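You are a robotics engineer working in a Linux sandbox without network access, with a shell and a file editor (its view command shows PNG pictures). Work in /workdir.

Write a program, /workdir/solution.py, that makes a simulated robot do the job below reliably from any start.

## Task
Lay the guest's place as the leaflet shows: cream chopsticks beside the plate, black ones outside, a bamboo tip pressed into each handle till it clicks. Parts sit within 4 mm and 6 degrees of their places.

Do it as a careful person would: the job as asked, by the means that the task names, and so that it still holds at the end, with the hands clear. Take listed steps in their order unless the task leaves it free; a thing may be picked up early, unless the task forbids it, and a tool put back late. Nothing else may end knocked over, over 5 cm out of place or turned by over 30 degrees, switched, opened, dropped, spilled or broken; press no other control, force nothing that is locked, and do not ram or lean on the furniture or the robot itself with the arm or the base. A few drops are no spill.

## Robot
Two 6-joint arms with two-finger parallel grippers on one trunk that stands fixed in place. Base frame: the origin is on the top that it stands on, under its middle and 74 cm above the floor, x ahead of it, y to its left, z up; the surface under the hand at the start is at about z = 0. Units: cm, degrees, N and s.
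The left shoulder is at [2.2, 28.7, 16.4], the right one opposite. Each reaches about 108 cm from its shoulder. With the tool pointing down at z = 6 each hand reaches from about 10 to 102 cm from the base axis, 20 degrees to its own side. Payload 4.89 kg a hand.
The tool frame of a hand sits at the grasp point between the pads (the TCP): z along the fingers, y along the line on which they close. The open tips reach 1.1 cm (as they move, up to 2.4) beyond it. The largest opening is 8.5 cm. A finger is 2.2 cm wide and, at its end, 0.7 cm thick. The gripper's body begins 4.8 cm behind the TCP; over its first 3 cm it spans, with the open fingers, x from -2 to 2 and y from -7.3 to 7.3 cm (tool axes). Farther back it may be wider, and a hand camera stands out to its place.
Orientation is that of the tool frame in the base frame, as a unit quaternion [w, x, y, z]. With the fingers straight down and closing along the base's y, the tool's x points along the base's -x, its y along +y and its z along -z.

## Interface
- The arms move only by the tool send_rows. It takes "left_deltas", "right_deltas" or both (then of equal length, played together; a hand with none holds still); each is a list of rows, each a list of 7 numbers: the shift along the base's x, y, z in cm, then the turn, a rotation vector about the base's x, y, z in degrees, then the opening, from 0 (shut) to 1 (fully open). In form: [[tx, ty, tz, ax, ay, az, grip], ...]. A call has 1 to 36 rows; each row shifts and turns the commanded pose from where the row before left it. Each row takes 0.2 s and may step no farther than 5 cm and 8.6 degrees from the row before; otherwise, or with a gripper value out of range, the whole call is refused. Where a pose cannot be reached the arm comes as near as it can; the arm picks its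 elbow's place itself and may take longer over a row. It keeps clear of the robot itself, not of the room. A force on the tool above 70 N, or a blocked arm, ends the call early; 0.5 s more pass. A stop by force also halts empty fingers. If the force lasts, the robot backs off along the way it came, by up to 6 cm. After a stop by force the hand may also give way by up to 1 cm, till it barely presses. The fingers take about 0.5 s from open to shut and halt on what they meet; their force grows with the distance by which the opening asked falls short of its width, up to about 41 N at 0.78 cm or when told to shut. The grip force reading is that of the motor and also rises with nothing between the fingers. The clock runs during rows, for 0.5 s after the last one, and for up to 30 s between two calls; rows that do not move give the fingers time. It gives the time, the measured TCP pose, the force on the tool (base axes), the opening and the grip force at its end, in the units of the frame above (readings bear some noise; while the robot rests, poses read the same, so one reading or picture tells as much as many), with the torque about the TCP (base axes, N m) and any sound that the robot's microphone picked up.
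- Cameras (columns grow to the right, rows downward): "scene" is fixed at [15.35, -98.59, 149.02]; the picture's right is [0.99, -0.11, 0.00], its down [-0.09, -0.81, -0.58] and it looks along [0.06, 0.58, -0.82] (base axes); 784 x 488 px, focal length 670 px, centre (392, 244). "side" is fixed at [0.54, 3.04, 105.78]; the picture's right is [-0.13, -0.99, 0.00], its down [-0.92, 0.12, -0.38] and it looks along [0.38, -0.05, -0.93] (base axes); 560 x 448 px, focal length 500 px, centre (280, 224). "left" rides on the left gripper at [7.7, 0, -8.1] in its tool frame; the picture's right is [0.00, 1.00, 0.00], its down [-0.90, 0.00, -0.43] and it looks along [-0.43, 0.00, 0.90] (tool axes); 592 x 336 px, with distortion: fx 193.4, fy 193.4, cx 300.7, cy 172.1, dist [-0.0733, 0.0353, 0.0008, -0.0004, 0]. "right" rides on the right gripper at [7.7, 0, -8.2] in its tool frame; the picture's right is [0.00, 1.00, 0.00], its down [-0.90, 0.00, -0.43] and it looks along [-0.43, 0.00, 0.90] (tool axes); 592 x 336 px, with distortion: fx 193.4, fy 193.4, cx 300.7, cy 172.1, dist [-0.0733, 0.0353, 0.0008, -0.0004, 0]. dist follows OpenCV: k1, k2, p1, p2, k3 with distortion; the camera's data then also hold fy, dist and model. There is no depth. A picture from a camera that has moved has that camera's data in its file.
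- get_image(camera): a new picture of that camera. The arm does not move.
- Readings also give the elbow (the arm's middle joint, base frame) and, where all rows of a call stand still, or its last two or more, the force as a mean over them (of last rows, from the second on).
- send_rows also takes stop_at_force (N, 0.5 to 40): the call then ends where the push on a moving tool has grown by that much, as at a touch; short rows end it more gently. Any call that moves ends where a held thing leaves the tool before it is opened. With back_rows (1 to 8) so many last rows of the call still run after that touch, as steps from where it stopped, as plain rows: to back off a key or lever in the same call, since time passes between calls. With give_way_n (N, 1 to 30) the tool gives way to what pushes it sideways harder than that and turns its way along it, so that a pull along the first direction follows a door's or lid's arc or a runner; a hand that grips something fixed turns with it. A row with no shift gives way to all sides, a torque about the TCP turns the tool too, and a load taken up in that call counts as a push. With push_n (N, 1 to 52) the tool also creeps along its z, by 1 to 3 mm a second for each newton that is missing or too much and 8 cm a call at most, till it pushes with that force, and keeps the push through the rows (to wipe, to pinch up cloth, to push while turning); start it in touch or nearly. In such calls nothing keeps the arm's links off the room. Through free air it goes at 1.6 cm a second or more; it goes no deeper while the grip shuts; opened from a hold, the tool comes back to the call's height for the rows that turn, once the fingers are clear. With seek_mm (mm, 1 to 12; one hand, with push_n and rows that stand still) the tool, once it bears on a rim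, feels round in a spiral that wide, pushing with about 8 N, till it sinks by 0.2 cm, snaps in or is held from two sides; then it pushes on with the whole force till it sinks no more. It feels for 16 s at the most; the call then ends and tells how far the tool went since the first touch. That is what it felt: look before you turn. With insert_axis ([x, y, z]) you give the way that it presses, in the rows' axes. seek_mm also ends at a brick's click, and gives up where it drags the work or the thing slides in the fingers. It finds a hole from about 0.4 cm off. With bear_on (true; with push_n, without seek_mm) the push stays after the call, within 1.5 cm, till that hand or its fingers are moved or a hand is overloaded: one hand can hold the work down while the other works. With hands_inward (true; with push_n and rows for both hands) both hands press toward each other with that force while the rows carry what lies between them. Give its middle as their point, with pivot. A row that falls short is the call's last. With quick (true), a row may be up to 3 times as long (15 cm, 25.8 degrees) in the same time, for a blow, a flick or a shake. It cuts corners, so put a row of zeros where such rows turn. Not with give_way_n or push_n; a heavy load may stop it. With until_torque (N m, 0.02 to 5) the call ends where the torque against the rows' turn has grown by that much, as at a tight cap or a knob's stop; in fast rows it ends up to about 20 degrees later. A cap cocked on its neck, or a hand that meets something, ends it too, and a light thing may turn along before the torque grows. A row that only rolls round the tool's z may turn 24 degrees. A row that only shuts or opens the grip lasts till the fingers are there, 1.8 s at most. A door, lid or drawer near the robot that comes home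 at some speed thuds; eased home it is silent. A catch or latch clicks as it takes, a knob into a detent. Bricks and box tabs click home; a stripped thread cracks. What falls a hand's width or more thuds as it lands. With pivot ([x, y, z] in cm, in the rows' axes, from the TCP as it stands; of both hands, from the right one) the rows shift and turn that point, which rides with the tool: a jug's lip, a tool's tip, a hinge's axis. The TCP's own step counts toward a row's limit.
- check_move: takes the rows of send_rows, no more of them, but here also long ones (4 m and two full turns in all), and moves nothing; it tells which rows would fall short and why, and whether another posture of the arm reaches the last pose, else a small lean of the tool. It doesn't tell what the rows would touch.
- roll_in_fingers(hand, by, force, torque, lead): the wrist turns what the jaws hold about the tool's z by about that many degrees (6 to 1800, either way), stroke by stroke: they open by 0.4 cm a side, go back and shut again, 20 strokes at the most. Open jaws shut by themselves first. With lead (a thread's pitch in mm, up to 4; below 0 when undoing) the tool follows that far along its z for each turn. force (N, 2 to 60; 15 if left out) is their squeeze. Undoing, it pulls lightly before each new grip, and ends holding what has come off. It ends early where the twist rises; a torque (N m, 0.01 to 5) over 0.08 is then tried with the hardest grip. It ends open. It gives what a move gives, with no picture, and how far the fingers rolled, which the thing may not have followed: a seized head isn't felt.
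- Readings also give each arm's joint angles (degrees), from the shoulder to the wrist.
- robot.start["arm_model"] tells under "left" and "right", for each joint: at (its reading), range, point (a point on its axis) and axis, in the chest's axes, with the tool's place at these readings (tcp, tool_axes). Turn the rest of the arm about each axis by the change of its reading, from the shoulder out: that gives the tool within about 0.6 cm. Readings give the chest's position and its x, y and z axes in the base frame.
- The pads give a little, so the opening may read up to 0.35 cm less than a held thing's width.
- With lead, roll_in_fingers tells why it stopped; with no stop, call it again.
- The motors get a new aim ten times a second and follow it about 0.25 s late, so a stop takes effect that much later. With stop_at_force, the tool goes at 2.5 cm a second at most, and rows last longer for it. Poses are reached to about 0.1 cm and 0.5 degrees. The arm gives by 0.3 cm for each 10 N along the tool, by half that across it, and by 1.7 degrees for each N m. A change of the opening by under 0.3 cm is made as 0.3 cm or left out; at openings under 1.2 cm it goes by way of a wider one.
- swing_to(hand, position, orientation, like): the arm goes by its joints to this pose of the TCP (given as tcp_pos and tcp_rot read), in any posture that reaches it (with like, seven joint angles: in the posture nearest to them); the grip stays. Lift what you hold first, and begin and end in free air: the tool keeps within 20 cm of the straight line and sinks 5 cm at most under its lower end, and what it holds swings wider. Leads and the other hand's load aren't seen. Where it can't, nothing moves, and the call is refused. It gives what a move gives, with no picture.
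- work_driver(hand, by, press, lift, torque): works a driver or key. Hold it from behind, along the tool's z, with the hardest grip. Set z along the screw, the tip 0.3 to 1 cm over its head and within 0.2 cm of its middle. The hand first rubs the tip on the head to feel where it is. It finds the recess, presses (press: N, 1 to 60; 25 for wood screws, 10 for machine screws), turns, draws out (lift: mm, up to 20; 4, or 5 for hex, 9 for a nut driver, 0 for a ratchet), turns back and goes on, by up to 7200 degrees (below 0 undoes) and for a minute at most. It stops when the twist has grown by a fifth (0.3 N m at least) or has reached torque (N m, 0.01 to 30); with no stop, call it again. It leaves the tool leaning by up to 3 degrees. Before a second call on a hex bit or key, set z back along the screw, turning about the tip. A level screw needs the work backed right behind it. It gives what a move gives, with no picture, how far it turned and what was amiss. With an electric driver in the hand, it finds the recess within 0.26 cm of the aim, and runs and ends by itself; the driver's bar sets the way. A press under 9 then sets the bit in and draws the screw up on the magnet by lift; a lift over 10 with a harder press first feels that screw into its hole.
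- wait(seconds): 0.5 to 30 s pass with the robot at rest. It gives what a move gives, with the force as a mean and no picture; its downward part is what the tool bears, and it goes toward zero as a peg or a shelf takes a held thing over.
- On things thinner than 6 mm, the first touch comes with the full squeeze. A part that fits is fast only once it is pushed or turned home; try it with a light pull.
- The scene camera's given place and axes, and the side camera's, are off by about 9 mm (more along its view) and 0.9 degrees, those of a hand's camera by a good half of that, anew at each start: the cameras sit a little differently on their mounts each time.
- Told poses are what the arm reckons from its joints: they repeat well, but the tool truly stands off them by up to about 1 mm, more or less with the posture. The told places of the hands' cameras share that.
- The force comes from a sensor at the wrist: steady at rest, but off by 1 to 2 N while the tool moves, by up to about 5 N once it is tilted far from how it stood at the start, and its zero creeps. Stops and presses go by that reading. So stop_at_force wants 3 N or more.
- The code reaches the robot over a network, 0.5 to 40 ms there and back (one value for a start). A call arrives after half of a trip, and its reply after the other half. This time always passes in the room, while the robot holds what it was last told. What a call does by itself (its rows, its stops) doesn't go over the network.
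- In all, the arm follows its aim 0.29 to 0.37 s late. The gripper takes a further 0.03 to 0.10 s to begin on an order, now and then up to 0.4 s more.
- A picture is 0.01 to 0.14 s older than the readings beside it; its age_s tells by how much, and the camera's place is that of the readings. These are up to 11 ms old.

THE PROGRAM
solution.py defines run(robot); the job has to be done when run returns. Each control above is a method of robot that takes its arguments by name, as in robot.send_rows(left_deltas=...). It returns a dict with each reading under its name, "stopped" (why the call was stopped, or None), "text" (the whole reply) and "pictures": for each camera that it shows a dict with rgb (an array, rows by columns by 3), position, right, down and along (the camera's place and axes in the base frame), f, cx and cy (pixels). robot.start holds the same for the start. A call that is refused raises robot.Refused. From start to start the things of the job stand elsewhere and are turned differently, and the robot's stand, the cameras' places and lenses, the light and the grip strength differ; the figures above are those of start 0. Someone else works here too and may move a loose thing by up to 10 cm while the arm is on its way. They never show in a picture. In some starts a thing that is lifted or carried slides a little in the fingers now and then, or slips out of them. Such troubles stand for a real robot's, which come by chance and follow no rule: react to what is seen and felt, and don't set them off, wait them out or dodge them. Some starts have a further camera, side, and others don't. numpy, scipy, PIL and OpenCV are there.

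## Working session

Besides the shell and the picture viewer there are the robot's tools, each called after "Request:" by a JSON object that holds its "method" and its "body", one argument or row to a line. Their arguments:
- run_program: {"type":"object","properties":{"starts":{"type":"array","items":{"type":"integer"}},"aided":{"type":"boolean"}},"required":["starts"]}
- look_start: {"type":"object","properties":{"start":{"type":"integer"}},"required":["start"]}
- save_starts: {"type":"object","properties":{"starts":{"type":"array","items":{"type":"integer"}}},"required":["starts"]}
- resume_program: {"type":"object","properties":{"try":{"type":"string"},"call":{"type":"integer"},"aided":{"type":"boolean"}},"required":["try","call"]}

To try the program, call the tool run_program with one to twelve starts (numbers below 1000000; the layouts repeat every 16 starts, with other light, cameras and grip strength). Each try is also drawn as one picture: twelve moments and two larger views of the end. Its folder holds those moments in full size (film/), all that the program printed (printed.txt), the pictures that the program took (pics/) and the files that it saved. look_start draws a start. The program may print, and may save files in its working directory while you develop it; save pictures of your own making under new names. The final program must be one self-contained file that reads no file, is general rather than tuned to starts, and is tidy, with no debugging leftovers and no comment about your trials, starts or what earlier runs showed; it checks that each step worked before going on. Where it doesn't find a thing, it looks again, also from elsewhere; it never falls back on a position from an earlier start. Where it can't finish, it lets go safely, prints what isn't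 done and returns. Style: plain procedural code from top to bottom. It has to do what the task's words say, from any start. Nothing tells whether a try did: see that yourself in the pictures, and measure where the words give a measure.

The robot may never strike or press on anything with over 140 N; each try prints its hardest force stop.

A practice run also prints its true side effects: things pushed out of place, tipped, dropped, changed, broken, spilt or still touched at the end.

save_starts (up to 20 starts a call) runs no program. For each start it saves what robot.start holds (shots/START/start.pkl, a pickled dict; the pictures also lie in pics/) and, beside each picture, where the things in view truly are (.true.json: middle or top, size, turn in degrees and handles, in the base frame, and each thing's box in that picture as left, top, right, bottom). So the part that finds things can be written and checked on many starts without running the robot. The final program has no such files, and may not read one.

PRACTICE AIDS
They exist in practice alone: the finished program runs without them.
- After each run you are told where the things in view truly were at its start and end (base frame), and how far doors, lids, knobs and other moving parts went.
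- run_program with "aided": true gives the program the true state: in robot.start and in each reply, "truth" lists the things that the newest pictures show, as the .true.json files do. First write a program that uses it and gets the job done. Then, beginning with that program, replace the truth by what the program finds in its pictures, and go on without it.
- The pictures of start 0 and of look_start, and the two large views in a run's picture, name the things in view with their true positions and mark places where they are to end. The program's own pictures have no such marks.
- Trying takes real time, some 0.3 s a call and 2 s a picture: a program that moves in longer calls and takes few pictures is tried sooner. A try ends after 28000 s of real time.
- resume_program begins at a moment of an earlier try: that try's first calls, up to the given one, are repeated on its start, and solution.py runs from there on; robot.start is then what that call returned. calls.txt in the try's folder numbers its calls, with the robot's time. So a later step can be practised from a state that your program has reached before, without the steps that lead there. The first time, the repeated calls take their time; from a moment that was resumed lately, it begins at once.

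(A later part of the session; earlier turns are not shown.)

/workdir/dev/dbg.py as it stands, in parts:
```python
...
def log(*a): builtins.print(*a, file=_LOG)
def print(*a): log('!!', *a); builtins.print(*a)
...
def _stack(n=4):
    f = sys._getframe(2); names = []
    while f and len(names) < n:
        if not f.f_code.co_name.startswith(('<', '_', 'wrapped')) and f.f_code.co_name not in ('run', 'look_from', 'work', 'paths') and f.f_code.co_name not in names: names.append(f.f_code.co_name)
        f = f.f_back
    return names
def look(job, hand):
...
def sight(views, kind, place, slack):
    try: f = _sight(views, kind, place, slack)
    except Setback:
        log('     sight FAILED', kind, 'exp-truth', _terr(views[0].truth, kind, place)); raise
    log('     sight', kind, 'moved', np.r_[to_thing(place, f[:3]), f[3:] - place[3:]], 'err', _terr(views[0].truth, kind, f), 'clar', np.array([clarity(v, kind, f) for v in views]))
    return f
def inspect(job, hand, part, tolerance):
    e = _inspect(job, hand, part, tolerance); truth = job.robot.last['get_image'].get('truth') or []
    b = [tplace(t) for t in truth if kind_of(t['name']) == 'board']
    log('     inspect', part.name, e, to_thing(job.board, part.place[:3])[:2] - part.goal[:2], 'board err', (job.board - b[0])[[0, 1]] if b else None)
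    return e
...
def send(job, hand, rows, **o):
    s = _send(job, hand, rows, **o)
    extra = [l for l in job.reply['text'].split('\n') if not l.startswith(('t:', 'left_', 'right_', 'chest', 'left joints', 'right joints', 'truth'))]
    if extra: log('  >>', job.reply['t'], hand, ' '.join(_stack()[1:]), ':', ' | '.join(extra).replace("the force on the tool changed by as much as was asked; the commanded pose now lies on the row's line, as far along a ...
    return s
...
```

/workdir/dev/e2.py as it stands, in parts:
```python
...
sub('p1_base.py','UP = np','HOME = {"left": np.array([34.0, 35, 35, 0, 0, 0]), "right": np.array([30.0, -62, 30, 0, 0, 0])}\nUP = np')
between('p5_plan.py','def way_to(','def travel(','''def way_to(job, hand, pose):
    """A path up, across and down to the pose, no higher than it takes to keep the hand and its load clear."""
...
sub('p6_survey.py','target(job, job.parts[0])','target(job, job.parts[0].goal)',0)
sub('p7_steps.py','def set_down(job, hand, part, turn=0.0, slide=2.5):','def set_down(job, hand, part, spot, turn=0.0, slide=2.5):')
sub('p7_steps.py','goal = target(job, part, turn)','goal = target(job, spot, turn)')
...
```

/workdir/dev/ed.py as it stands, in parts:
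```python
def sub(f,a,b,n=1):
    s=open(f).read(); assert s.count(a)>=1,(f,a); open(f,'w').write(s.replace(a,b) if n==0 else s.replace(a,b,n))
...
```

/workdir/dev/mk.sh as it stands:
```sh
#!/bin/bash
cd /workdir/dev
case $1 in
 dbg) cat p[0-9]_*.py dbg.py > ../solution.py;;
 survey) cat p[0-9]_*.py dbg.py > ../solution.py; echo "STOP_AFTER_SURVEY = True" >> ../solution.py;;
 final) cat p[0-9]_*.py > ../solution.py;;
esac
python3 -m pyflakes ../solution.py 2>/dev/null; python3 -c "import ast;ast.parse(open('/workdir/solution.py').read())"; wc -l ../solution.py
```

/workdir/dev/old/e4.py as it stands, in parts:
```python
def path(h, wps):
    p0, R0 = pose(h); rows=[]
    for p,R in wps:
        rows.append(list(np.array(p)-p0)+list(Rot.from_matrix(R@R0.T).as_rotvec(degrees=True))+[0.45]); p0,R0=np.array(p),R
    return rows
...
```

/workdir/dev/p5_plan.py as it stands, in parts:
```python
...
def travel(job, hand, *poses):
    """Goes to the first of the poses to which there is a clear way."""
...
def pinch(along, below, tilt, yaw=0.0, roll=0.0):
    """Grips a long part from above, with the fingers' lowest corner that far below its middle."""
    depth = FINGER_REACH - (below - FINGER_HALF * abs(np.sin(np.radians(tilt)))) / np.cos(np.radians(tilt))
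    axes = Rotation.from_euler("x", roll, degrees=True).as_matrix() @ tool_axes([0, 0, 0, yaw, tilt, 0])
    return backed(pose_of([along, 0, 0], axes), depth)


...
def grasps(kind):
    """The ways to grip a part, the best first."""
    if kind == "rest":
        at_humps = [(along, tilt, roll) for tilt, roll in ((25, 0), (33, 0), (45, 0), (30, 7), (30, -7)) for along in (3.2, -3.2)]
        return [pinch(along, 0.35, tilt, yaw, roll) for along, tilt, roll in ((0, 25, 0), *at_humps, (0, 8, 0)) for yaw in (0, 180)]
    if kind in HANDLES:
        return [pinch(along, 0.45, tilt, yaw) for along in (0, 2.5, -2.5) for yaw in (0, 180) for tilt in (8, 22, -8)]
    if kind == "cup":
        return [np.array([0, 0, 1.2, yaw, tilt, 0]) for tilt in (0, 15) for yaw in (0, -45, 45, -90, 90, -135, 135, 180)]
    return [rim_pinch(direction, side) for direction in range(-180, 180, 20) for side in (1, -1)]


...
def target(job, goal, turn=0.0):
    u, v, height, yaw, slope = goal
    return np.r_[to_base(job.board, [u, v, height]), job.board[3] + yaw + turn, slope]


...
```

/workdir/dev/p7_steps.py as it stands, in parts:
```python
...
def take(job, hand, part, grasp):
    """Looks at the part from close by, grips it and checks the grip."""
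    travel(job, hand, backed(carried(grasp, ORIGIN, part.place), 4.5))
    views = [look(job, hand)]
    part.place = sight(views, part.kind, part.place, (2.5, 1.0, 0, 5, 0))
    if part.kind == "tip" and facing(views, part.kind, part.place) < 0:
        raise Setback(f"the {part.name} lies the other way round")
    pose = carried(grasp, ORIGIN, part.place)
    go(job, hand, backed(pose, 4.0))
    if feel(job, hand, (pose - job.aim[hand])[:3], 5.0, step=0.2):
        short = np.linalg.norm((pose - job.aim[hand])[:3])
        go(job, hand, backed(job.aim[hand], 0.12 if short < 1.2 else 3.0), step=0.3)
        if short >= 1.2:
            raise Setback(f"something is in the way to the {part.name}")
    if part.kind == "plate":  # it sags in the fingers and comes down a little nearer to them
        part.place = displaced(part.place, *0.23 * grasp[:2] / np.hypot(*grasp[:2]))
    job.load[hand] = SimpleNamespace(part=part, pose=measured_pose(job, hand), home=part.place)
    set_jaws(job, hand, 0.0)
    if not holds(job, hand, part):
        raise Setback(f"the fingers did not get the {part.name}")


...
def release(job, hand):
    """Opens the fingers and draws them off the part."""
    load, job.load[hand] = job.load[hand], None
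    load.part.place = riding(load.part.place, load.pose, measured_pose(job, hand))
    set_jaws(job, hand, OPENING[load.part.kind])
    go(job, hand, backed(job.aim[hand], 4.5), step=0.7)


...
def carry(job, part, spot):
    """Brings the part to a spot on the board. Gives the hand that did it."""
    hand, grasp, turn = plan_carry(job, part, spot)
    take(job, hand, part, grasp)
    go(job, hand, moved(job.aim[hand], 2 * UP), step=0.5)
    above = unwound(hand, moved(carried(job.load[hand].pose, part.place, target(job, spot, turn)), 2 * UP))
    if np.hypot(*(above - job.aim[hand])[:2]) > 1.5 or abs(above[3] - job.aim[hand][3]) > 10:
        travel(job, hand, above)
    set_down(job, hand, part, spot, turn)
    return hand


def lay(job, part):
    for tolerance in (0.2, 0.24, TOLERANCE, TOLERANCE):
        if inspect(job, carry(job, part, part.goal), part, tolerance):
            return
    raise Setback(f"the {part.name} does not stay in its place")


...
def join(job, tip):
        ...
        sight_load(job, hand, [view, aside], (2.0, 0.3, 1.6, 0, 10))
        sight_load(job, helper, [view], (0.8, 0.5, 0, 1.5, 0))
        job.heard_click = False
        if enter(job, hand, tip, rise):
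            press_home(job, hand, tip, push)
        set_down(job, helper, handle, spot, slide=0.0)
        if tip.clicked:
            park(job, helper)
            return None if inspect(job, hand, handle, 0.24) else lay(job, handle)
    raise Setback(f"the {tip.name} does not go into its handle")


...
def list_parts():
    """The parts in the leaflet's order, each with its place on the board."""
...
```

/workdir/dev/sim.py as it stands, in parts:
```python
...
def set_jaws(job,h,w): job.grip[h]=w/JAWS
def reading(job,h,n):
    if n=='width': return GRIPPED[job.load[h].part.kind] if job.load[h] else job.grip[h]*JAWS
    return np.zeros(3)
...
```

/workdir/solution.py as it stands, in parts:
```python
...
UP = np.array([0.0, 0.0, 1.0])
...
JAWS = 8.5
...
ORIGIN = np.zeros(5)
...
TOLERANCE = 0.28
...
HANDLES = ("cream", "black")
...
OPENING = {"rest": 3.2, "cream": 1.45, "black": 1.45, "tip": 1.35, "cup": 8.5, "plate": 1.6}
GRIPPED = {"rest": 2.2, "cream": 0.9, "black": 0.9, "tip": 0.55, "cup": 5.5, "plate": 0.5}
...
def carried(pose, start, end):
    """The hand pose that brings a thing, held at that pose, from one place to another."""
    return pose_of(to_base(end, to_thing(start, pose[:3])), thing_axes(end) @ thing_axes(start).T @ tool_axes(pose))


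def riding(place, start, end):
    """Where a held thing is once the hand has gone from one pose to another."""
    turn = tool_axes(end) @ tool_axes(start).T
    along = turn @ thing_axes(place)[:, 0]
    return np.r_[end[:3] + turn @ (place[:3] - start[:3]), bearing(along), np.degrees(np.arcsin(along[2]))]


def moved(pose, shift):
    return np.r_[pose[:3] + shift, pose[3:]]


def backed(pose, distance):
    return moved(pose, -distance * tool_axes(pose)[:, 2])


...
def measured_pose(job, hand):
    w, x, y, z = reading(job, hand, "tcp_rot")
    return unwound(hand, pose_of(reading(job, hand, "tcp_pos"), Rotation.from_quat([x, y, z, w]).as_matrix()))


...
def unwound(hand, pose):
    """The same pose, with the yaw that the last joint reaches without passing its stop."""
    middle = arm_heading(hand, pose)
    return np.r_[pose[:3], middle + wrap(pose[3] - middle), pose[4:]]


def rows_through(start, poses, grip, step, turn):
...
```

View /workdir/view/a.png

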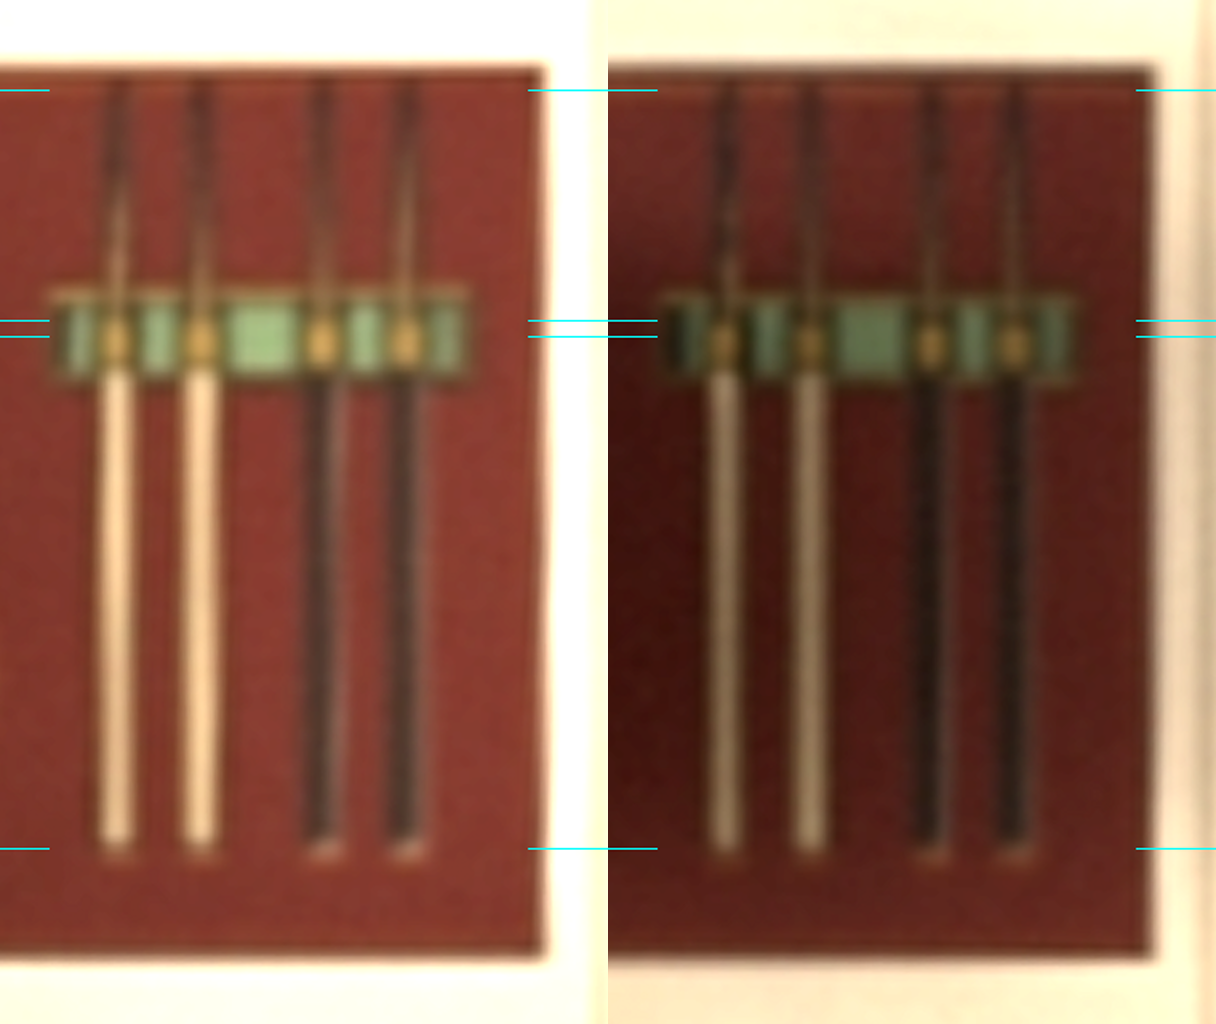

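```bash
cd /workdir/dev; cat ed.py; cat > /tmp/e.py <<'E'
import sys; sys.path.insert(0,'/workdir/dev')
from ed import *
sub('p5_plan.py','''        at_humps = [(along, tilt, roll) for tilt, roll in ((25, 0), (33, 0), (45, 0), (30, 7), (30, -7)) for along in (3.2, -3.2)]
        return [pinch(along, 0.35, tilt, yaw, roll) for along, tilt, roll in ((0, 25, 0), *at_humps, (0, 8, 0)) for yaw in (0, 180)]
''','''        at_humps = ((0, 25), (3.2, 25), (5.3, 25), (3.2, 45), (5.3, 45), (5.3, 55), (0, 8))
        return [pinch(along * sign, 0.45, tilt, yaw) for along, tilt in at_humps for sign, yaw in ((1, 0), (-1, 180))]
''')
sub('p7_steps.py','''    travel(job, hand, backed(carried(grasp, ORIGIN, part.place), 4.5))
    views = [look(job, hand)]
    part.place = sight(views, part.kind, part.place, (2.5, 1.0, 0, 5, 0))
    if part.kind''','''    for _ in range(3):
        expected = part.place
        travel(job, hand, backed(carried(grasp, ORIGIN, expected), 4.5))
        views = [look(job, hand)]
        part.place = sight(views, part.kind, expected, (2.5, 1.0, 0, 5, 0))
        if np.hypot(*(part.place - expected)[:2]) < 0.6:
            break
    if part.kind''')
sub('p7_steps.py','''        short = np.linalg.norm((pose - job.aim[hand])[:3])
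        go(job, hand, backed(job.aim[hand], 0.12 if short < 1.2 else 3.0), step=0.3)
        if short >= 1.2:
''','''        blocked = np.linalg.norm((pose - job.aim[hand])[:3]) > (1.2 if part.kind == "tip" else 0.55)
        go(job, hand, backed(job.aim[hand], 3.0 if blocked else 0.12), step=0.3)
        if blocked:
''')
sub('p7_steps.py','''    """Opens the fingers and draws them off the part."""
    load, job.load[hand] = job.load[hand], None
    load.part.place = riding(load.part.place, load.pose, measured_pose(job, hand))
    set_jaws(job, hand, OPENING[load.part.kind])
''','''    """Opens the fingers, unless they are empty, and draws them off the part."""
    load, job.load[hand] = job.load[hand], None
    load.part.place = riding(load.part.place, load.pose, measured_pose(job, hand))
    if reading(job, hand, "width") > 0.15:
        set_jaws(job, hand, OPENING[load.part.kind])
''')
sub('p7_steps.py','''    go(job, hand, moved(job.aim[hand], 2 * UP), step=0.5)
    above = unwound(hand, moved(carried(job.load[hand].pose, part.place, target(job, spot, turn)), 2 * UP))
    if np.hypot(*(above - job.aim[hand])[:2]) > 1.5 or abs(above[3] - job.aim[hand][3]) > 10:
''','''    above = unwound(hand, moved(carried(job.load[hand].pose, part.place, target(job, spot, turn)), 2 * UP))
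    distance, swing = np.hypot(*(above - job.aim[hand])[:2]), abs(above[3] - job.aim[hand][3])
    lift = 0.3 if part.kind in HANDLES and distance < 0.5 and swing < 3 else 2.0
    go(job, hand, moved(job.aim[hand], lift * UP), step=lift / 4)
    if distance > 1.5 or swing > 10:
''')
sub('p7_steps.py','(0.2, 0.24, TOLERANCE, TOLERANCE)','(0.2, 0.2, 0.24, TOLERANCE)')
sub('p7_steps.py','inspect(job, hand, handle, 0.24)','inspect(job, hand, handle, 0.2)')
E
python3 /tmp/e.py
cat > inj.py <<'E'

# ---- injected slips (development only)
ROUNDS = 10
_go2, _take2, _DROPS, _RNG = go, take, {}, [None]
_run2 = run
def go(job, hand, *poses, **o):
    load = job.load[hand]
    if load and load.part.name in _DROPS and o.get('step') == 2.0 and 'let_go' not in _stack(6):
        frac = _DROPS.pop(load.part.name)
        ps = [unwound(hand, p) for p in poses]
        rows = rows_through(job.aim[hand], ps, 0.0, 2.0, 5.0); k = min(int(frac * len(rows)), len(rows) - 1)
        for j in range(k, min(k + 2, len(rows))): rows[j][6] = min(1.0, (GRIPPED[load.part.kind] + 1.0) / JAWS)
        log('== DROP', load.part.name, frac, 'row', k, len(rows))
        for j in range(0, len(rows), 36): send(job, hand, rows[j:j + 36])
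        job.aim[hand] = measured_pose(job, hand)
        log('   width', reading(job, hand, 'width'))
        return
    return _go2(job, hand, *poses, **o)
def run(robot):
    rng = np.random.default_rng(int(robot.start['pictures']['scene']['rgb'][::7, ::7].astype(int).sum()))
    names = [p.name for p in list_parts()]
    for group in (names[:1] + names[9:], names[1:5], names[5:9]):
        _DROPS[str(rng.choice(group))] = round(float(rng.uniform(0.05, 0.9)), 2)
    print('drops', _DROPS)
    _run2(robot)
E
sed -i 's|^ final)| inj) cat p[0-9]_*.py dbg.py inj.py > ../solution.py;;\n final)|' mk.sh; cat sim.py | head -50; time python3 sim.py 12 13 5 1 2>&1 | tail -12 | cut -c1-200
```

```text
def sub(f,a,b,n=1):
    s=open(f).read(); assert s.count(a)>=1,(f,a); open(f,'w').write(s.replace(a,b) if n==0 else s.replace(a,b,n))
def between(f,start,end,new):
    s=open(f).read(); a=s.index(start); b=s.index(end,a) if end else len(s); open(f,'w').write(s[:a]+new+s[b:])
"""planner-only dry run over the layouts"""
from dv import *
import dv, kin, traceback, multiprocessing as mp
G=vars(dv); L=pickle.load(open('layouts.pkl','rb'))
def arm(h,p): return kin.ik(h,p[:3],tool_axes(p))
def ok(job,h,p,others):
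    r=arm(h,p)
    if r is None or kin.selfgap(r[1])[0]<0.3: return False
    return others is None or kin.gap(r[1],others[1])[0]>0.5
def reachable(job,**paths):
    at=dict(job.aim)
    for h,path in paths.items():
        o=arm(other(h),at[other(h)])
        for p in path:
            p=unwound(h,p)
            for k in (0.25,0.5,0.75,1):
                if not ok(job,h,at[h]+(p-at[h])*k,o): return False
            at[h]=p
    return True
def go(job,h,*poses,**o):
    if not reachable(job,**{h:poses}): job.notes.append(f'go? {h} {sys._getframe(1).f_code.co_name} {poses[-1].round()}')
    job.aim[h]=unwound(h,poses[-1]); job.moves+=1
def feel(job,h,shift,force,step=0.1):
    if sys._getframe(1).f_code.co_name=='set_down': shift=shift+0.7*UP
    job.aim[h]=moved(job.aim[h],shift*(0.6 if sys._getframe(1).f_code.co_name in('enter','press_home') and force<30 else 1)); job.heard_click=True; return False
def set_jaws(job,h,w): job.grip[h]=w/JAWS
def reading(job,h,n):
    if n=='width': return GRIPPED[job.load[h].part.kind] if job.load[h] else job.grip[h]*JAWS
    return np.zeros(3)
G.update(reachable=reachable,go=go,feel=feel,set_jaws=set_jaws,reading=reading,measured_pose=lambda job,h:job.aim[h].copy(),
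  look=lambda job,h:SimpleNamespace(hand=h),sight=lambda v,k,p,s:p.copy(),sight_board=lambda *a:None,fit_board=lambda *a:None,clarity=lambda *a:1,facing=lambda *a:1)
def new_job(n,rng=None):
    T=L[n if n<16 else (1,7,14,2,6,10)[n%6]]; job=SimpleNamespace(reply={'text':''},parts=list_parts(),covered=set(),aim={'left':np.array([38.,14,35,0,0,0]),'right':np.array([38.,-30,35,0,0,0])},grip=dict.fromkeys(HANDS,1.0),load=dict.fromkeys(HANDS),mount=dict.fromkeys(HANDS),notes=[],moves=0,cleared=set())
    job.board=[tplace(t) for t in T if kind_of(t['name'])=='board'][0]
    if n>=16:
        rng=np.random.default_rng(n); job.board[0]=rng.uniform(29.5,33); job.board[1]+=rng.uniform(-1,1); job.board[3]=(n*37)%360-180
    lf=[t for t in T if 'leaflet' in t['name']][0]; yaw=lf['yaw']+90
    foot=np.r_[(np.array(lf['centre'])-FOOT*heading(yaw))[:2],0,yaw,0]; foot[:3]+=heading(yaw+90)*(job.board[1]-foot[1])
    G['find_leaflet']=lambda v,b:foot; note_fixtures(job,None)
    for k in SHAPES:
        ps=sorted((tplace(t) for t in T if kind_of(t['name'])==k),key=lambda p:np.hypot(*(p-job.board)[:2]))
        for part,p in zip([q for q in job.parts if q.kind==k],ps): part.place=np.r_[p[:4],0]
    return job
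FOOT=9.4
def one(n):
    job=new_job(n); out=[]
    for name in ('plan_carry','plan_joining'):
        f=PL[name]
        def w(job,part,*a,f=f):
            GR=tip_grasps(part) if part.kind=='tip' else 0; R=r=f(job,part,*a); s=''
12 h0: rR0 cR0 cR0 bR0 bR0 tR0/-8 tR0/-8 tR0/-8 tR0/-8 cL8 pL18 []
13 h0: rR0 cR0 cR0 bR0 bR0 tR0/-8 tR0/-8 tR0/-8 tR0/-8 cL0 pL19 []
5 h-1: rR0 cR0 cR0 bR0 bR0 tR0/-8 tR0/-8 tR0/-8 tR0/-8 cL0 pL18 []
1 h77: rR0 cR0 cR0 bR0 bR0 tL0/-8 tL0/-8 tL2/-8 tL2/-8 cL0 pL17 []
real	0m24.013s
user	0m40.062s
sys	0m0.170s
```

```bash
cd /workdir/dev; sed -i 's/pinch(along \* sign, 0.45, tilt, yaw)/pinch(along * sign, 0.35, tilt, yaw)/' p5_plan.py; cat >> inj.py <<'E'
_grasps, _SKIP = grasps, [0]
def grasps(kind):
    g = _grasps(kind)
    return g[_SKIP[0]:] + g[:_SKIP[0]] if kind == 'rest' and not _JOB[0].parts[0].setbacks else g
_run3 = run
def run(robot):
    _SKIP[0] = (4, 8, 10)[int(robot.start['pictures']['scene']['rgb'][::5, ::5].astype(int).sum()) % 3]
    _run3(robot)
E
./mk.sh inj
```

```text
1412 ../solution.py
```

Request:
{"method": "run_program", "body": {
  "starts": [16,17,18,19,21,23,28,30],
  "aided": true
}}

```text
start 16: the program ran to its end; ended at 1589 s after 1107 calls; force stops 0; side effects: none; picture: runs/033_start16/film.png
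truly, at the start (base frame, cm): lacquer place board middle [30.2, 3.4, 0.7], turned -86.0 degrees; chopstick rest middle [26.2, 43.2, 1.4], turned -93.0 degrees; bone plate middle [43.0, 39.0, 1.7], turned -93.0 degrees; handleless cup middle [30.4, 32.0, 3.1], turned -93.0 degrees; cream chopstick handle middle [25.9, -22.2, 2.2], turned -87.0 degrees; cream chopstick handle middle [26.2, -27.2, 2.2], turned -87.0 degrees; black chopstick handle middle [26.4, -32.2, 2.2], turned -87.0 degrees; black chopstick handle middle [26.7, -37.2, 2.2], turned -87.0 degrees; bamboo tip middle [41.0, -21.5, 2.0], turned -87.0 degrees; bamboo tip middle [41.3, -26.5, 2.0], turned -87.0 degrees; bamboo tip middle [41.5, -31.4, 2.0], turned -87.0 degrees; bamboo tip middle [41.8, -36.5, 2.0], turned -87.0 degrees; place setting leaflet middle [58.6, 3.5, 13.3], turned -90.0 degrees; chopstick tray middle [32.2, -29.4, 1.1], turned -87.0 degrees; china tray middle [37.0, 39.4, 0.7], turned -93.0 degrees
truly, at the end (base frame, cm): lacquer place board middle [30.2, 3.4, 0.7], turned -86.0 degrees; chopstick rest middle [30.4, 26.1, 4.5], turned -86.0 degrees; bone plate middle [43.0, 39.0, 1.7], turned -93.0 degrees; handleless cup middle [30.4, 32.0, 3.1], turned -93.0 degrees; cream chopstick handle middle [25.9, -22.2, 2.2], turned -87.0 degrees; cream chopstick handle middle [26.2, -27.2, 2.2], turned -87.0 degrees; black chopstick handle middle [26.4, -32.2, 2.2], turned -87.0 degrees; black chopstick handle middle [26.7, -37.2, 2.2], turned -87.0 degrees; bamboo tip middle [41.0, -21.5, 2.0], turned -87.0 degrees; bamboo tip middle [41.3, -26.5, 2.0], turned -87.0 degrees; bamboo tip middle [41.5, -31.4, 2.0], turned -87.0 degrees; bamboo tip middle [41.8, -36.5, 2.0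], turned -87.0 degrees; china tray middle [37.0, 39.4, 0.7], turned -93.0 degrees; red napkin middle [51.5, -83.8, 2.3], its own corners [[47.6, -81.2, 0.1], [51.3, -93.6, 0.1], [55.9, -82.3, 3.9], [54.9, -72.1, 0.4]], 18% lying open; chopstick tray middle [32.2, -29.4, 1.1], turned -87.0 degrees
drops {'chopstick rest': 0.41, 'cream handle 1': 0.68, 'tip 2': 0.25}
Setback: the chopstick rest has slipped.
Setback: not found: chopstick rest.
Setback: not found: chopstick rest.
Setback: not found: chopstick rest.
Setback: not found: chopstick rest.
Setback: not found: chopstick rest.
Setback: the chopstick rest does not settle in its place.
Setback: not found: chopstick rest.
Setback: not found: chopstick rest.
Setback: not found: chopstick rest.
Not done: chopstick rest, cream handle 1, cream handle 2, black handle 3, black handle 4, tip 1, tip 2, tip 3, tip 4, cup, plate.
errors [31.16 21.88 19.33 25.48 22.91 21.91 19.31 15.52 12.92 21.61 33.52]
calls {'send_rows': 408, 'check_move': 378, 'get_image': 321} real 3682 cpu 583

start 17: the program ran to its end; ended at 945 s after 656 calls; force stops 0; side effects: none; picture: runs/033_start17/film.png
truly, at the start (base frame, cm): lacquer place board middle [30.3, -0.5, 0.7], turned -13.0 degrees; chopstick rest middle [28.5, 39.3, 1.4], turned -97.0 degrees; bone plate middle [45.0, 34.1, 1.7], turned -97.0 degrees; handleless cup middle [31.9, 27.8, 3.1], turned -97.0 degrees; cream chopstick handle middle [30.0, -24.7, 2.2], turned -88.0 degrees; cream chopstick handle middle [30.1, -29.7, 2.2], turned -88.0 degrees; black chopstick handle middle [30.3, -34.7, 2.2], turned -88.0 degrees; black chopstick handle middle [30.4, -39.7, 2.2], turned -88.0 degrees; bamboo tip middle [45.1, -24.4, 2.0], turned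 -88.0 degrees; bamboo tip middle [45.2, -29.4, 2.0], turned -88.0 degrees; bamboo tip middle [45.4, -34.3, 2.0], turned -89.0 degrees; bamboo tip middle [45.5, -39.4, 2.0], turned -88.0 degrees; place setting leaflet middle [64.0, -3.4, 13.3], turned -89.0 degrees; chopstick tray middle [36.2, -32.1, 1.1], turned -88.0 degrees; china tray middle [39.0, 34.9, 0.7], turned -97.0 degrees
truly, at the end (base frame, cm): lacquer place board middle [30.3, -0.6, 0.7], turned -13.0 degrees; chopstick rest middle [39.6, 3.0, 1.9], turned -13.0 degrees; bone plate middle [21.6, -3.4, 2.2], turned -28.0 degrees; handleless cup middle [24.5, 9.0, 3.6], turned -111.0 degrees; cream chopstick handle middle [33.5, -3.6, 2.0], turned -13.0 degrees; cream chopstick handle middle [35.9, -4.2, 2.0], turned -13.0 degrees; black chopstick handle middle [39.5, -5.0, 2.0], turned -14.0 degrees; black chopstick handle middle [42.3, -5.5, 2.0], turned -13.0 degrees; bamboo tip middle [35.9, 7.3, 2.8], turned -11.0 degrees; bamboo tip middle [38.4, 6.6, 2.7], turned 177.0 degrees; bamboo tip middle [42.2, 5.8, 2.8], turned -15.0 degrees; bamboo tip middle [44.8, 5.4, 2.8], turned -13.0 degrees; china tray middle [39.0, 34.8, 0.7], turned -97.0 degrees; chopstick tray middle [36.2, -32.0, 1.1], turned -89.0 degrees
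drops {'plate': 0.23, 'black handle 4': 0.05, 'tip 2': 0.1}
Setback: the black handle 4 has slipped.
Setback: the tip 2 has slipped.
Setback: the plate has slipped.
The place is laid.
errors [0.13 0.1  0.09 0.16 0.13 0.05 0.2  0.11 0.17 0.12 0.16]
calls {'send_rows': 334, 'check_move': 193, 'get_image': 129} real 2263 cpu 77

start 18: the program ran to its end; ended at 1320 s after 1041 calls; force stops 0; side effects: none; picture: runs/033_start18/film.png
truly, at the start (base frame, cm): lacquer place board middle [37.6, 9.5, 0.7], turned -90.0 degrees; chopstick rest middle [25.4, 44.8, 1.4], turned -88.0 degrees; bone plate middle [42.5, 42.2, 1.7], turned -88.0 degrees; handleless cup middle [30.6, 34.0, 3.1], turned -88.0 degrees; cream chopstick handle middle [30.8, -14.9, 2.2], turned -91.0 degrees; cream chopstick handle middle [30.7, -19.9, 2.2], turned -91.0 degrees; black chopstick handle middle [30.6, -24.9, 2.2], turned -91.0 degrees; black chopstick handle middle [30.5, -29.9, 2.2], turned -91.0 degrees; bamboo tip middle [45.9, -15.3, 2.0], turned -91.0 degrees; bamboo tip middle [45.8, -20.3, 2.0], turned -91.0 degrees; bamboo tip middle [45.7, -25.2, 2.0], turned -91.0 degrees; bamboo tip middle [45.6, -30.3, 2.0], turned -91.0 degrees; place setting leaflet middle [65.3, 10.9, 13.3], turned -93.0 degrees; chopstick tray middle [36.6, -22.6, 1.1], turned -91.0 degrees; china tray middle [36.5, 42.0, 0.7], turned -88.0 degrees
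truly, at the end (base frame, cm): lacquer place board middle [37.4, 9.4, 0.7], turned -89.0 degrees; chopstick rest middle [43.1, 1.3, 1.9], turned -89.0 degrees; bone plate middle [42.5, 42.2, 1.7], turned -88.0 degrees; handleless cup middle [30.6, 34.0, 3.1], turned -88.0 degrees; cream chopstick handle middle [35.3, 5.7, 2.0], turned -89.0 degrees; cream chopstick handle middle [32.5, 16.4, 1.5], turned -90.0 degrees; black chopstick handle middle [35.4, -0.8, 2.0], turned -89.0 degrees; black chopstick handle middle [35.4, -3.4, 2.0], turned -89.0 degrees; bamboo tip middle [46.4, 5.9, 2.8], turned -88.0 degrees; bamboo tip middle [46.2, -11.9, 0.8], turned 97.0 degrees; bamboo tip middle [45.7, -25.2, 2.0], turned -91.0 degrees; bamboo tip middle [45.5, -30.3, 2.0], turned -91.0 degrees; china tray middle [36.5, 42.0, 0.7], turned -88.0 degrees; red napkin middle [56.5, -78.9, 2.3], its own corners [[52.6, -76.2, 0.1], [56.3, -88.6, 0.1], [60.8, -77.3, 3.9], [59.8, -67.1, 0.4]], 18% lying open
drops {'chopstick rest': 0.08, 'black handle 3': 0.77, 'tip 2': 0.41}
Setback: the chopstick rest has slipped.
Setback: the black handle 3 has slipped.
Setback: the tip 2 has slipped.
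Setback: something is in the way to the tip 2.
Setback: something is in the way to the tip 2.
Setback: something is in the way to the tip 2.
Setback: something is in the way to the tip 2.
Setback: something is in the way to the tip 2.
Setback: something is in the way to the tip 2.
Setback: the fingers did not get the tip 2.
Not done: tip 2, tip 3, tip 4, cup, plate.
errors [ 0.12  0.07  2.63  0.1   0.08  0.09  2.67  6.47  8.97 22.38 27.03]
calls {'send_rows': 518, 'check_move': 297, 'get_image': 226} real 2843 cpu 116

start 19: the program ran to its end; ended at 888 s after 676 calls; force stops 0; side effects: none; picture: runs/033_start19/film.png
truly, at the start (base frame, cm): lacquer place board middle [32.2, 3.7, 0.7], turned -91.0 degrees; chopstick rest middle [24.0, 40.5, 1.4], turned -84.0 degrees; bone plate middle [41.2, 39.0, 1.7], turned -84.0 degrees; handleless cup middle [29.8, 30.1, 3.1], turned -84.0 degrees; cream chopstick handle middle [24.8, -21.6, 2.2], turned -90.0 degrees; cream chopstick handle middle [24.9, -26.6, 2.2], turned -90.0 degrees; black chopstick handle middle [24.9, -31.6, 2.2], turned -90.0 degrees; black chopstick handle middle [24.9, -36.6, 2.2], turned -90.0 degrees; bamboo tip middle [39.9, -21.6, 2.0], turned -89.0 degrees; bamboo tip middle [40.0, -26.6, 2.0], turned -89.0 degrees; bamboo tip middle [40.0, -31.5, 2.0], turned -90.0 degrees; bamboo tip middle [40.0, -36.6, 2.0], turned -89.0 degrees; place setting leaflet middle [60.8, -0.1, 13.3], turned -89.0 degrees; chopstick tray middle [30.8, -29.1, 1.1], turned -90.0 degrees
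truly, at the end (base frame, cm): lacquer place board middle [32.2, 3.7, 0.7], turned -91.0 degrees; chopstick rest middle [37.6, -4.6, 1.9], turned -92.0 degrees; bone plate middle [27.5, 11.6, 2.2], turned 0.0 degrees; handleless cup middle [40.4, 11.4, 3.6], turned -91.0 degrees; cream chopstick handle middle [29.8, 0.1, 2.0], turned -92.0 degrees; cream chopstick handle middle [29.9, -2.5, 2.0], turned -91.0 degrees; black chopstick handle middle [29.7, -6.4, 2.0], turned -91.0 degrees; black chopstick handle middle [29.7, -9.0, 2.0], turned -91.0 degrees; bamboo tip middle [40.9, -0.2, 2.7], turned -90.0 degrees; bamboo tip middle [41.0, -2.8, 2.8], turned -90.0 degrees; bamboo tip middle [40.8, -6.6, 2.7], turned -93.0 degrees; bamboo tip middle [40.8, -9.2, 2.8], turned -90.0 degrees; china tray middle [35.2, 38.4, 0.7], turned -84.0 degrees; red napkin middle [51.5, -83.8, 2.3], its own corners [[47.6, -81.2, 0.1], [51.3, -93.6, 0.1], [55.9, -82.3, 3.9], [54.9, -72.1, 0.4]], 18% lying open; chopstick tray middle [30.8, -29.0, 1.1], turned -90.0 degrees
drops {'plate': 0.39, 'black handle 4': 0.46, 'tip 3': 0.77}
Setback: the black handle 4 has slipped.
Setback: the tip 3 has slipped.
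Setback: the plate has slipped.
The place is laid.
errors [0.15 0.12 0.09 0.08 0.08 0.21 0.06 0.17 0.06 0.24 0.12]
calls {'send_rows': 343, 'check_move': 199, 'get_image': 134} real 2333 cpu 77

start 21: the program ran to its end; ended at 928 s after 677 calls; force stops 0; side effects: none; picture: runs/033_start21/film.png
truly, at the start (base frame, cm): lacquer place board middle [33.0, 2.5, 0.7], turned -91.0 degrees; chopstick rest middle [20.5, 37.2, 1.4], turned -87.0 degrees; bone plate middle [37.6, 34.9, 1.7], turned -87.0 degrees; handleless cup middle [25.9, 26.5, 3.1], turned -87.0 degrees; cream chopstick handle middle [27.2, -21.0, 2.2], turned -90.0 degrees; cream chopstick handle middle [27.2, -26.0, 2.2], turned -90.0 degrees; black chopstick handle middle [27.2, -31.0, 2.2], turned -90.0 degrees; black chopstick handle middle [27.2, -36.0, 2.2], turned -90.0 degrees; bamboo tip middle [42.3, -21.0, 2.0], turned -90.0 degrees; bamboo tip middle [42.3, -26.0, 2.0], turned -90.0 degrees; bamboo tip middle [42.3, -30.9, 2.0], turned -90.0 degrees; bamboo tip middle [42.3, -36.0, 2.0], turned -90.0 degrees; place setting leaflet middle [61.0, 1.5, 13.3], turned -90.0 degrees; chopstick tray middle [33.1, -28.5, 1.1], turned -90.0 degrees; china tray middle [31.6, 34.6, 0.7], turned -87.0 degrees
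truly, at the end (base frame, cm): lacquer place board middle [32.9, 2.5, 0.7], turned -91.0 degrees; chopstick rest middle [38.3, -5.9, 1.9], turned -91.0 degrees; bone plate middle [28.3, 10.4, 2.2], turned -23.0 degrees; handleless cup middle [41.3, 10.0, 3.6], turned -91.0 degrees; cream chopstick handle middle [30.5, -1.2, 2.0], turned -92.0 degrees; cream chopstick handle middle [30.4, -3.8, 2.0], turned -91.0 degrees; black chopstick handle middle [30.5, -7.6, 2.0], turned -92.0 degrees; black chopstick handle middle [30.4, -10.2, 2.0], turned -92.0 degrees; bamboo tip middle [41.7, -1.6, 2.7], turned -91.0 degrees; bamboo tip middle [41.6, -4.1, 2.7], turned -93.0 degrees; bamboo tip middle [41.6, -7.9, 2.8], turned -93.0 degrees; bamboo tip middle [41.5, -10.5, 2.8], turned -90.0 degrees; china tray middle [31.6, 34.6, 0.7], turned -87.0 degrees; red napkin middle [51.5, -83.8, 2.3], its own corners [[47.6, -81.2, 0.1], [51.3, -93.6, 0.1], [55.9, -82.3, 3.9], [54.9, -72.1, 0.4]], 18% lying open; chopstick tray middle [33.1, -28.5, 1.1], turned -90.0 degrees
drops {'plate': 0.17, 'cream handle 1': 0.7, 'tip 2': 0.38}
Setback: the cream handle 1 has slipped.
Setback: the tip 2 has slipped.
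Setback: the plate has slipped.
The place is laid.
errors [0.15 0.13 0.16 0.09 0.07 0.24 0.19 0.09 0.1  0.06 0.02]
calls {'send_rows': 349, 'check_move': 196, 'get_image': 132} real 2415 cpu 75

start 23: the program ran to its end; ended at 1073 s after 749 calls; force stops 0; side effects: none; picture: runs/033_start23/film.png
truly, at the start (base frame, cm): lacquer place board middle [31.0, 9.2, 0.7], turned 169.0 degrees; chopstick rest middle [26.2, 46.3, 1.4], turned -94.0 degrees; bone plate middle [42.9, 41.9, 1.7], turned -94.0 degrees; handleless cup middle [30.2, 35.0, 3.1], turned -94.0 degrees; cream chopstick handle middle [30.1, -16.1, 2.2], turned -87.0 degrees; cream chopstick handle middle [30.4, -21.1, 2.2], turned -87.0 degrees; black chopstick handle middle [30.6, -26.1, 2.2], turned -87.0 degrees; black chopstick handle middle [30.9, -31.1, 2.2], turned -87.0 degrees; bamboo tip middle [45.2, -15.4, 2.0], turned -87.0 degrees; bamboo tip middle [45.5, -20.4, 2.0], turned -87.0 degrees; bamboo tip middle [45.7, -25.3, 2.0], turned -87.0 degrees; bamboo tip middle [46.0, -30.4, 2.0], turned -87.0 degrees; place setting leaflet middle [65.6, 11.0, 13.3], turned -94.0 degrees; chopstick tray middle [36.4, -23.3, 1.1], turned -87.0 degrees; china tray middle [36.9, 42.3, 0.7], turned -94.0 degrees
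truly, at the end (base frame, cm): lacquer place board middle [31.0, 9.1, 0.7], turned 168.0 degrees; chopstick rest middle [21.8, 5.5, 1.9], turned -12.0 degrees; bone plate middle [39.5, 12.3, 2.2], turned -111.0 degrees; handleless cup middle [36.9, -0.4, 3.6], turned -107.0 degrees; cream chopstick handle middle [27.7, 12.1, 2.0], turned 169.0 degrees; cream chopstick handle middle [25.2, 12.6, 2.0], turned 168.0 degrees; black chopstick handle middle [21.5, 13.4, 2.0], turned 168.0 degrees; black chopstick handle middle [19.0, 14.1, 2.0], turned 168.0 degrees; bamboo tip middle [25.5, 1.2, 2.8], turned 170.0 degrees; bamboo tip middle [23.0, 1.7, 2.8], turned 170.0 degrees; bamboo tip middle [19.2, 2.5, 2.8], turned 167.0 degrees; bamboo tip middle [16.6, 3.2, 2.7], turned -14.0 degrees; china tray middle [36.9, 42.3, 0.7], turned -94.0 degrees; red napkin middle [56.5, -78.9, 2.3], its own corners [[52.6, -76.2, 0.1], [56.3, -88.6, 0.1], [60.8, -77.3, 3.9], [59.8, -67.1, 0.4]], 18% lying open
drops {'chopstick rest': 0.8, 'cream handle 2': 0.52, 'tip 4': 0.17}
Setback: the chopstick rest has slipped.
Setback: the cream handle 2 has slipped.
Setback: the tip 4 has slipped.
Setback: the fingers did not get the tip 4.
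Setback: the right hand was held up on its way.
The place is laid.
errors [0.08 0.16 0.11 0.1  0.23 0.11 0.08 0.12 0.31 0.1  0.14]
calls {'send_rows': 387, 'check_move': 215, 'get_image': 147} real 2605 cpu 87

start 28: the program ran to its end; ended at 553 s after 522 calls; force stops 0; side effects: none; picture: runs/033_start28/film.png
truly, at the start (base frame, cm): lacquer place board middle [32.2, 3.3, 0.7], turned -90.0 degrees; chopstick rest middle [19.8, 43.7, 1.4], turned -91.0 degrees; bone plate middle [36.8, 40.2, 1.7], turned -91.0 degrees; handleless cup middle [24.4, 32.6, 3.1], turned -91.0 degrees; cream chopstick handle middle [24.5, -22.0, 2.2], turned -88.0 degrees; cream chopstick handle middle [24.7, -27.0, 2.2], turned -88.0 degrees; black chopstick handle middle [24.9, -32.0, 2.2], turned -88.0 degrees; black chopstick handle middle [25.0, -37.0, 2.2], turned -88.0 degrees; bamboo tip middle [39.6, -21.6, 2.0], turned -88.0 degrees; bamboo tip middle [39.8, -26.6, 2.0], turned -88.0 degrees; bamboo tip middle [39.9, -31.5, 2.0], turned -88.0 degrees; bamboo tip middle [40.1, -36.6, 2.0], turned -88.0 degrees; place setting leaflet middle [59.0, -2.0, 13.3], turned -87.0 degrees; chopstick tray middle [30.7, -29.4, 1.1], turned -88.0 degrees
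truly, at the end (base frame, cm): lacquer place board middle [32.2, 3.3, 0.7], turned -90.0 degrees; chopstick rest middle [19.8, 43.7, 1.4], turned -91.0 degrees; bone plate middle [36.8, 40.2, 1.7], turned -91.0 degrees; handleless cup middle [24.4, 32.6, 3.1], turned -91.0 degrees; cream chopstick handle middle [24.5, -22.0, 2.2], turned -88.0 degrees; cream chopstick handle middle [24.7, -27.0, 2.2], turned -88.0 degrees; black chopstick handle middle [24.9, -32.0, 2.2], turned -88.0 degrees; black chopstick handle middle [25.0, -37.0, 2.2], turned -88.0 degrees; bamboo tip middle [39.6, -21.6, 2.0], turned -88.0 degrees; bamboo tip middle [39.8, -26.6, 2.0], turned -88.0 degrees; bamboo tip middle [39.9, -31.5, 2.0], turned -88.0 degrees; bamboo tip middle [40.1, -36.6, 2.0], turned -88.0 degrees; china tray middle [30.8, 40.3, 0.7], turned -91.0 degrees; red napkin middle [51.5, -83.9, 2.3], its own corners [[47.6, -81.2, 0.1], [51.3, -93.6, 0.1], [55.8, -82.3, 3.9], [54.8, -72.1, 0.4]], 18% lying open; chopstick tray middle [30.7, -29.4, 1.1], turned -88.0 degrees
drops {'chopstick rest': 0.7, 'cream handle 1': 0.76, 'tip 1': 0.65}
Setback: no hand can take the chopstick rest.
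Setback: no hand can take the chopstick rest.
Setback: no hand can take the chopstick rest.
Setback: no hand can take the chopstick rest.
Setback: no hand can take the chopstick rest.
Setback: no hand can take the chopstick rest.
Setback: no hand can take the chopstick rest.
Setback: no hand can take the chopstick rest.
Setback: no hand can take the chopstick rest.
Setback: no hand can take the chopstick rest.
Not done: chopstick rest, cream handle 1, cream handle 2, black handle 3, black handle 4, tip 1, tip 2, tip 3, tip 4, cup, plate.
errors [51.8  22.3  19.78 25.71 23.16 21.2  18.61 14.83 12.25 26.91 30.57]
calls {'send_rows': 191, 'check_move': 211, 'get_image': 120} real 1318 cpu 79

start 30: the program ran to its end; ended at 1409 s after 914 calls; force stops 0; side effects: none; picture: runs/033_start30/film.png
truly, at the start (base frame, cm): lacquer place board middle [30.5, -1.2, 0.7], turned 86.0 degrees; chopstick rest middle [25.5, 36.5, 1.4], turned -88.0 degrees; bone plate middle [42.6, 33.9, 1.7], turned -88.0 degrees; handleless cup middle [30.7, 25.7, 3.1], turned -88.0 degrees; cream chopstick handle middle [32.2, -26.0, 2.2], turned -90.0 degrees; cream chopstick handle middle [32.2, -31.0, 2.2], turned -90.0 degrees; black chopstick handle middle [32.2, -36.0, 2.2], turned -90.0 degrees; black chopstick handle middle [32.2, -41.0, 2.2], turned -90.0 degrees; bamboo tip middle [47.3, -26.0, 2.0], turned -90.0 degrees; bamboo tip middle [47.3, -31.0, 2.0], turned -90.0 degrees; bamboo tip middle [47.3, -35.9, 2.0], turned -90.0 degrees; bamboo tip middle [47.3, -41.0, 2.0], turned -90.0 degrees; place setting leaflet middle [66.0, -0.9, 13.3], turned -90.0 degrees; chopstick tray middle [38.1, -33.5, 1.1], turned -90.0 degrees; china tray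 middle [36.6, 33.7, 0.7], turned -88.0 degrees
truly, at the end (base frame, cm): lacquer place board middle [30.5, -1.2, 0.7], turned 86.0 degrees; chopstick rest middle [25.6, 7.4, 1.9], turned -94.0 degrees; bone plate middle [42.6, 33.9, 1.7], turned -88.0 degrees; handleless cup middle [30.7, 25.7, 3.1], turned -88.0 degrees; cream chopstick handle middle [33.0, 2.4, 2.0], turned 85.0 degrees; cream chopstick handle middle [33.3, 5.0, 2.0], turned 86.0 degrees; black chopstick handle middle [33.9, 8.8, 2.0], turned 86.0 degrees; black chopstick handle middle [33.8, 11.4, 2.0], turned 86.0 degrees; bamboo tip middle [21.9, 3.3, 2.8], turned 84.0 degrees; bamboo tip middle [22.2, 5.8, 2.7], turned 87.0 degrees; bamboo tip middle [22.1, 9.6, 2.7], turned 86.0 degrees; bamboo tip middle [47.3, -41.0, 2.0], turned -90.0 degrees; place setting leaflet middle [66.0, -0.9, 13.3], turned -90.0 degrees; china tray middle [36.6, 33.7, 0.7], turned -88.0 degrees; chopstick tray middle [38.1, -33.5, 1.1], turned -90.0 degrees
drops {'plate': 0.58, 'cream handle 1': 0.56, 'tip 1': 0.36}
Setback: the cream handle 1 has slipped.
Setback: the tip 1 has slipped.
Setback: the tip 1 lies the other way round.
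Setback: the tip 1 does not go into its handle.
Setback: the right hand was held up on its way.
Setback: the right hand was held up on its way.
Setback: the right hand was held up on its way.
Setback: the right hand was held up on its way.
Setback: the right hand was held up on its way.
Setback: the right hand was held up on its way.
Setback: the right hand was held up on its way.
Not done: tip 3, tip 4, cup, plate.
errors [ 0.05  0.09  0.17  0.48  0.2   0.17  0.23  0.27  2.56 35.19 43.91]
calls {'send_rows': 484, 'check_move': 254, 'get_image': 176} real 3162 cpu 103
```

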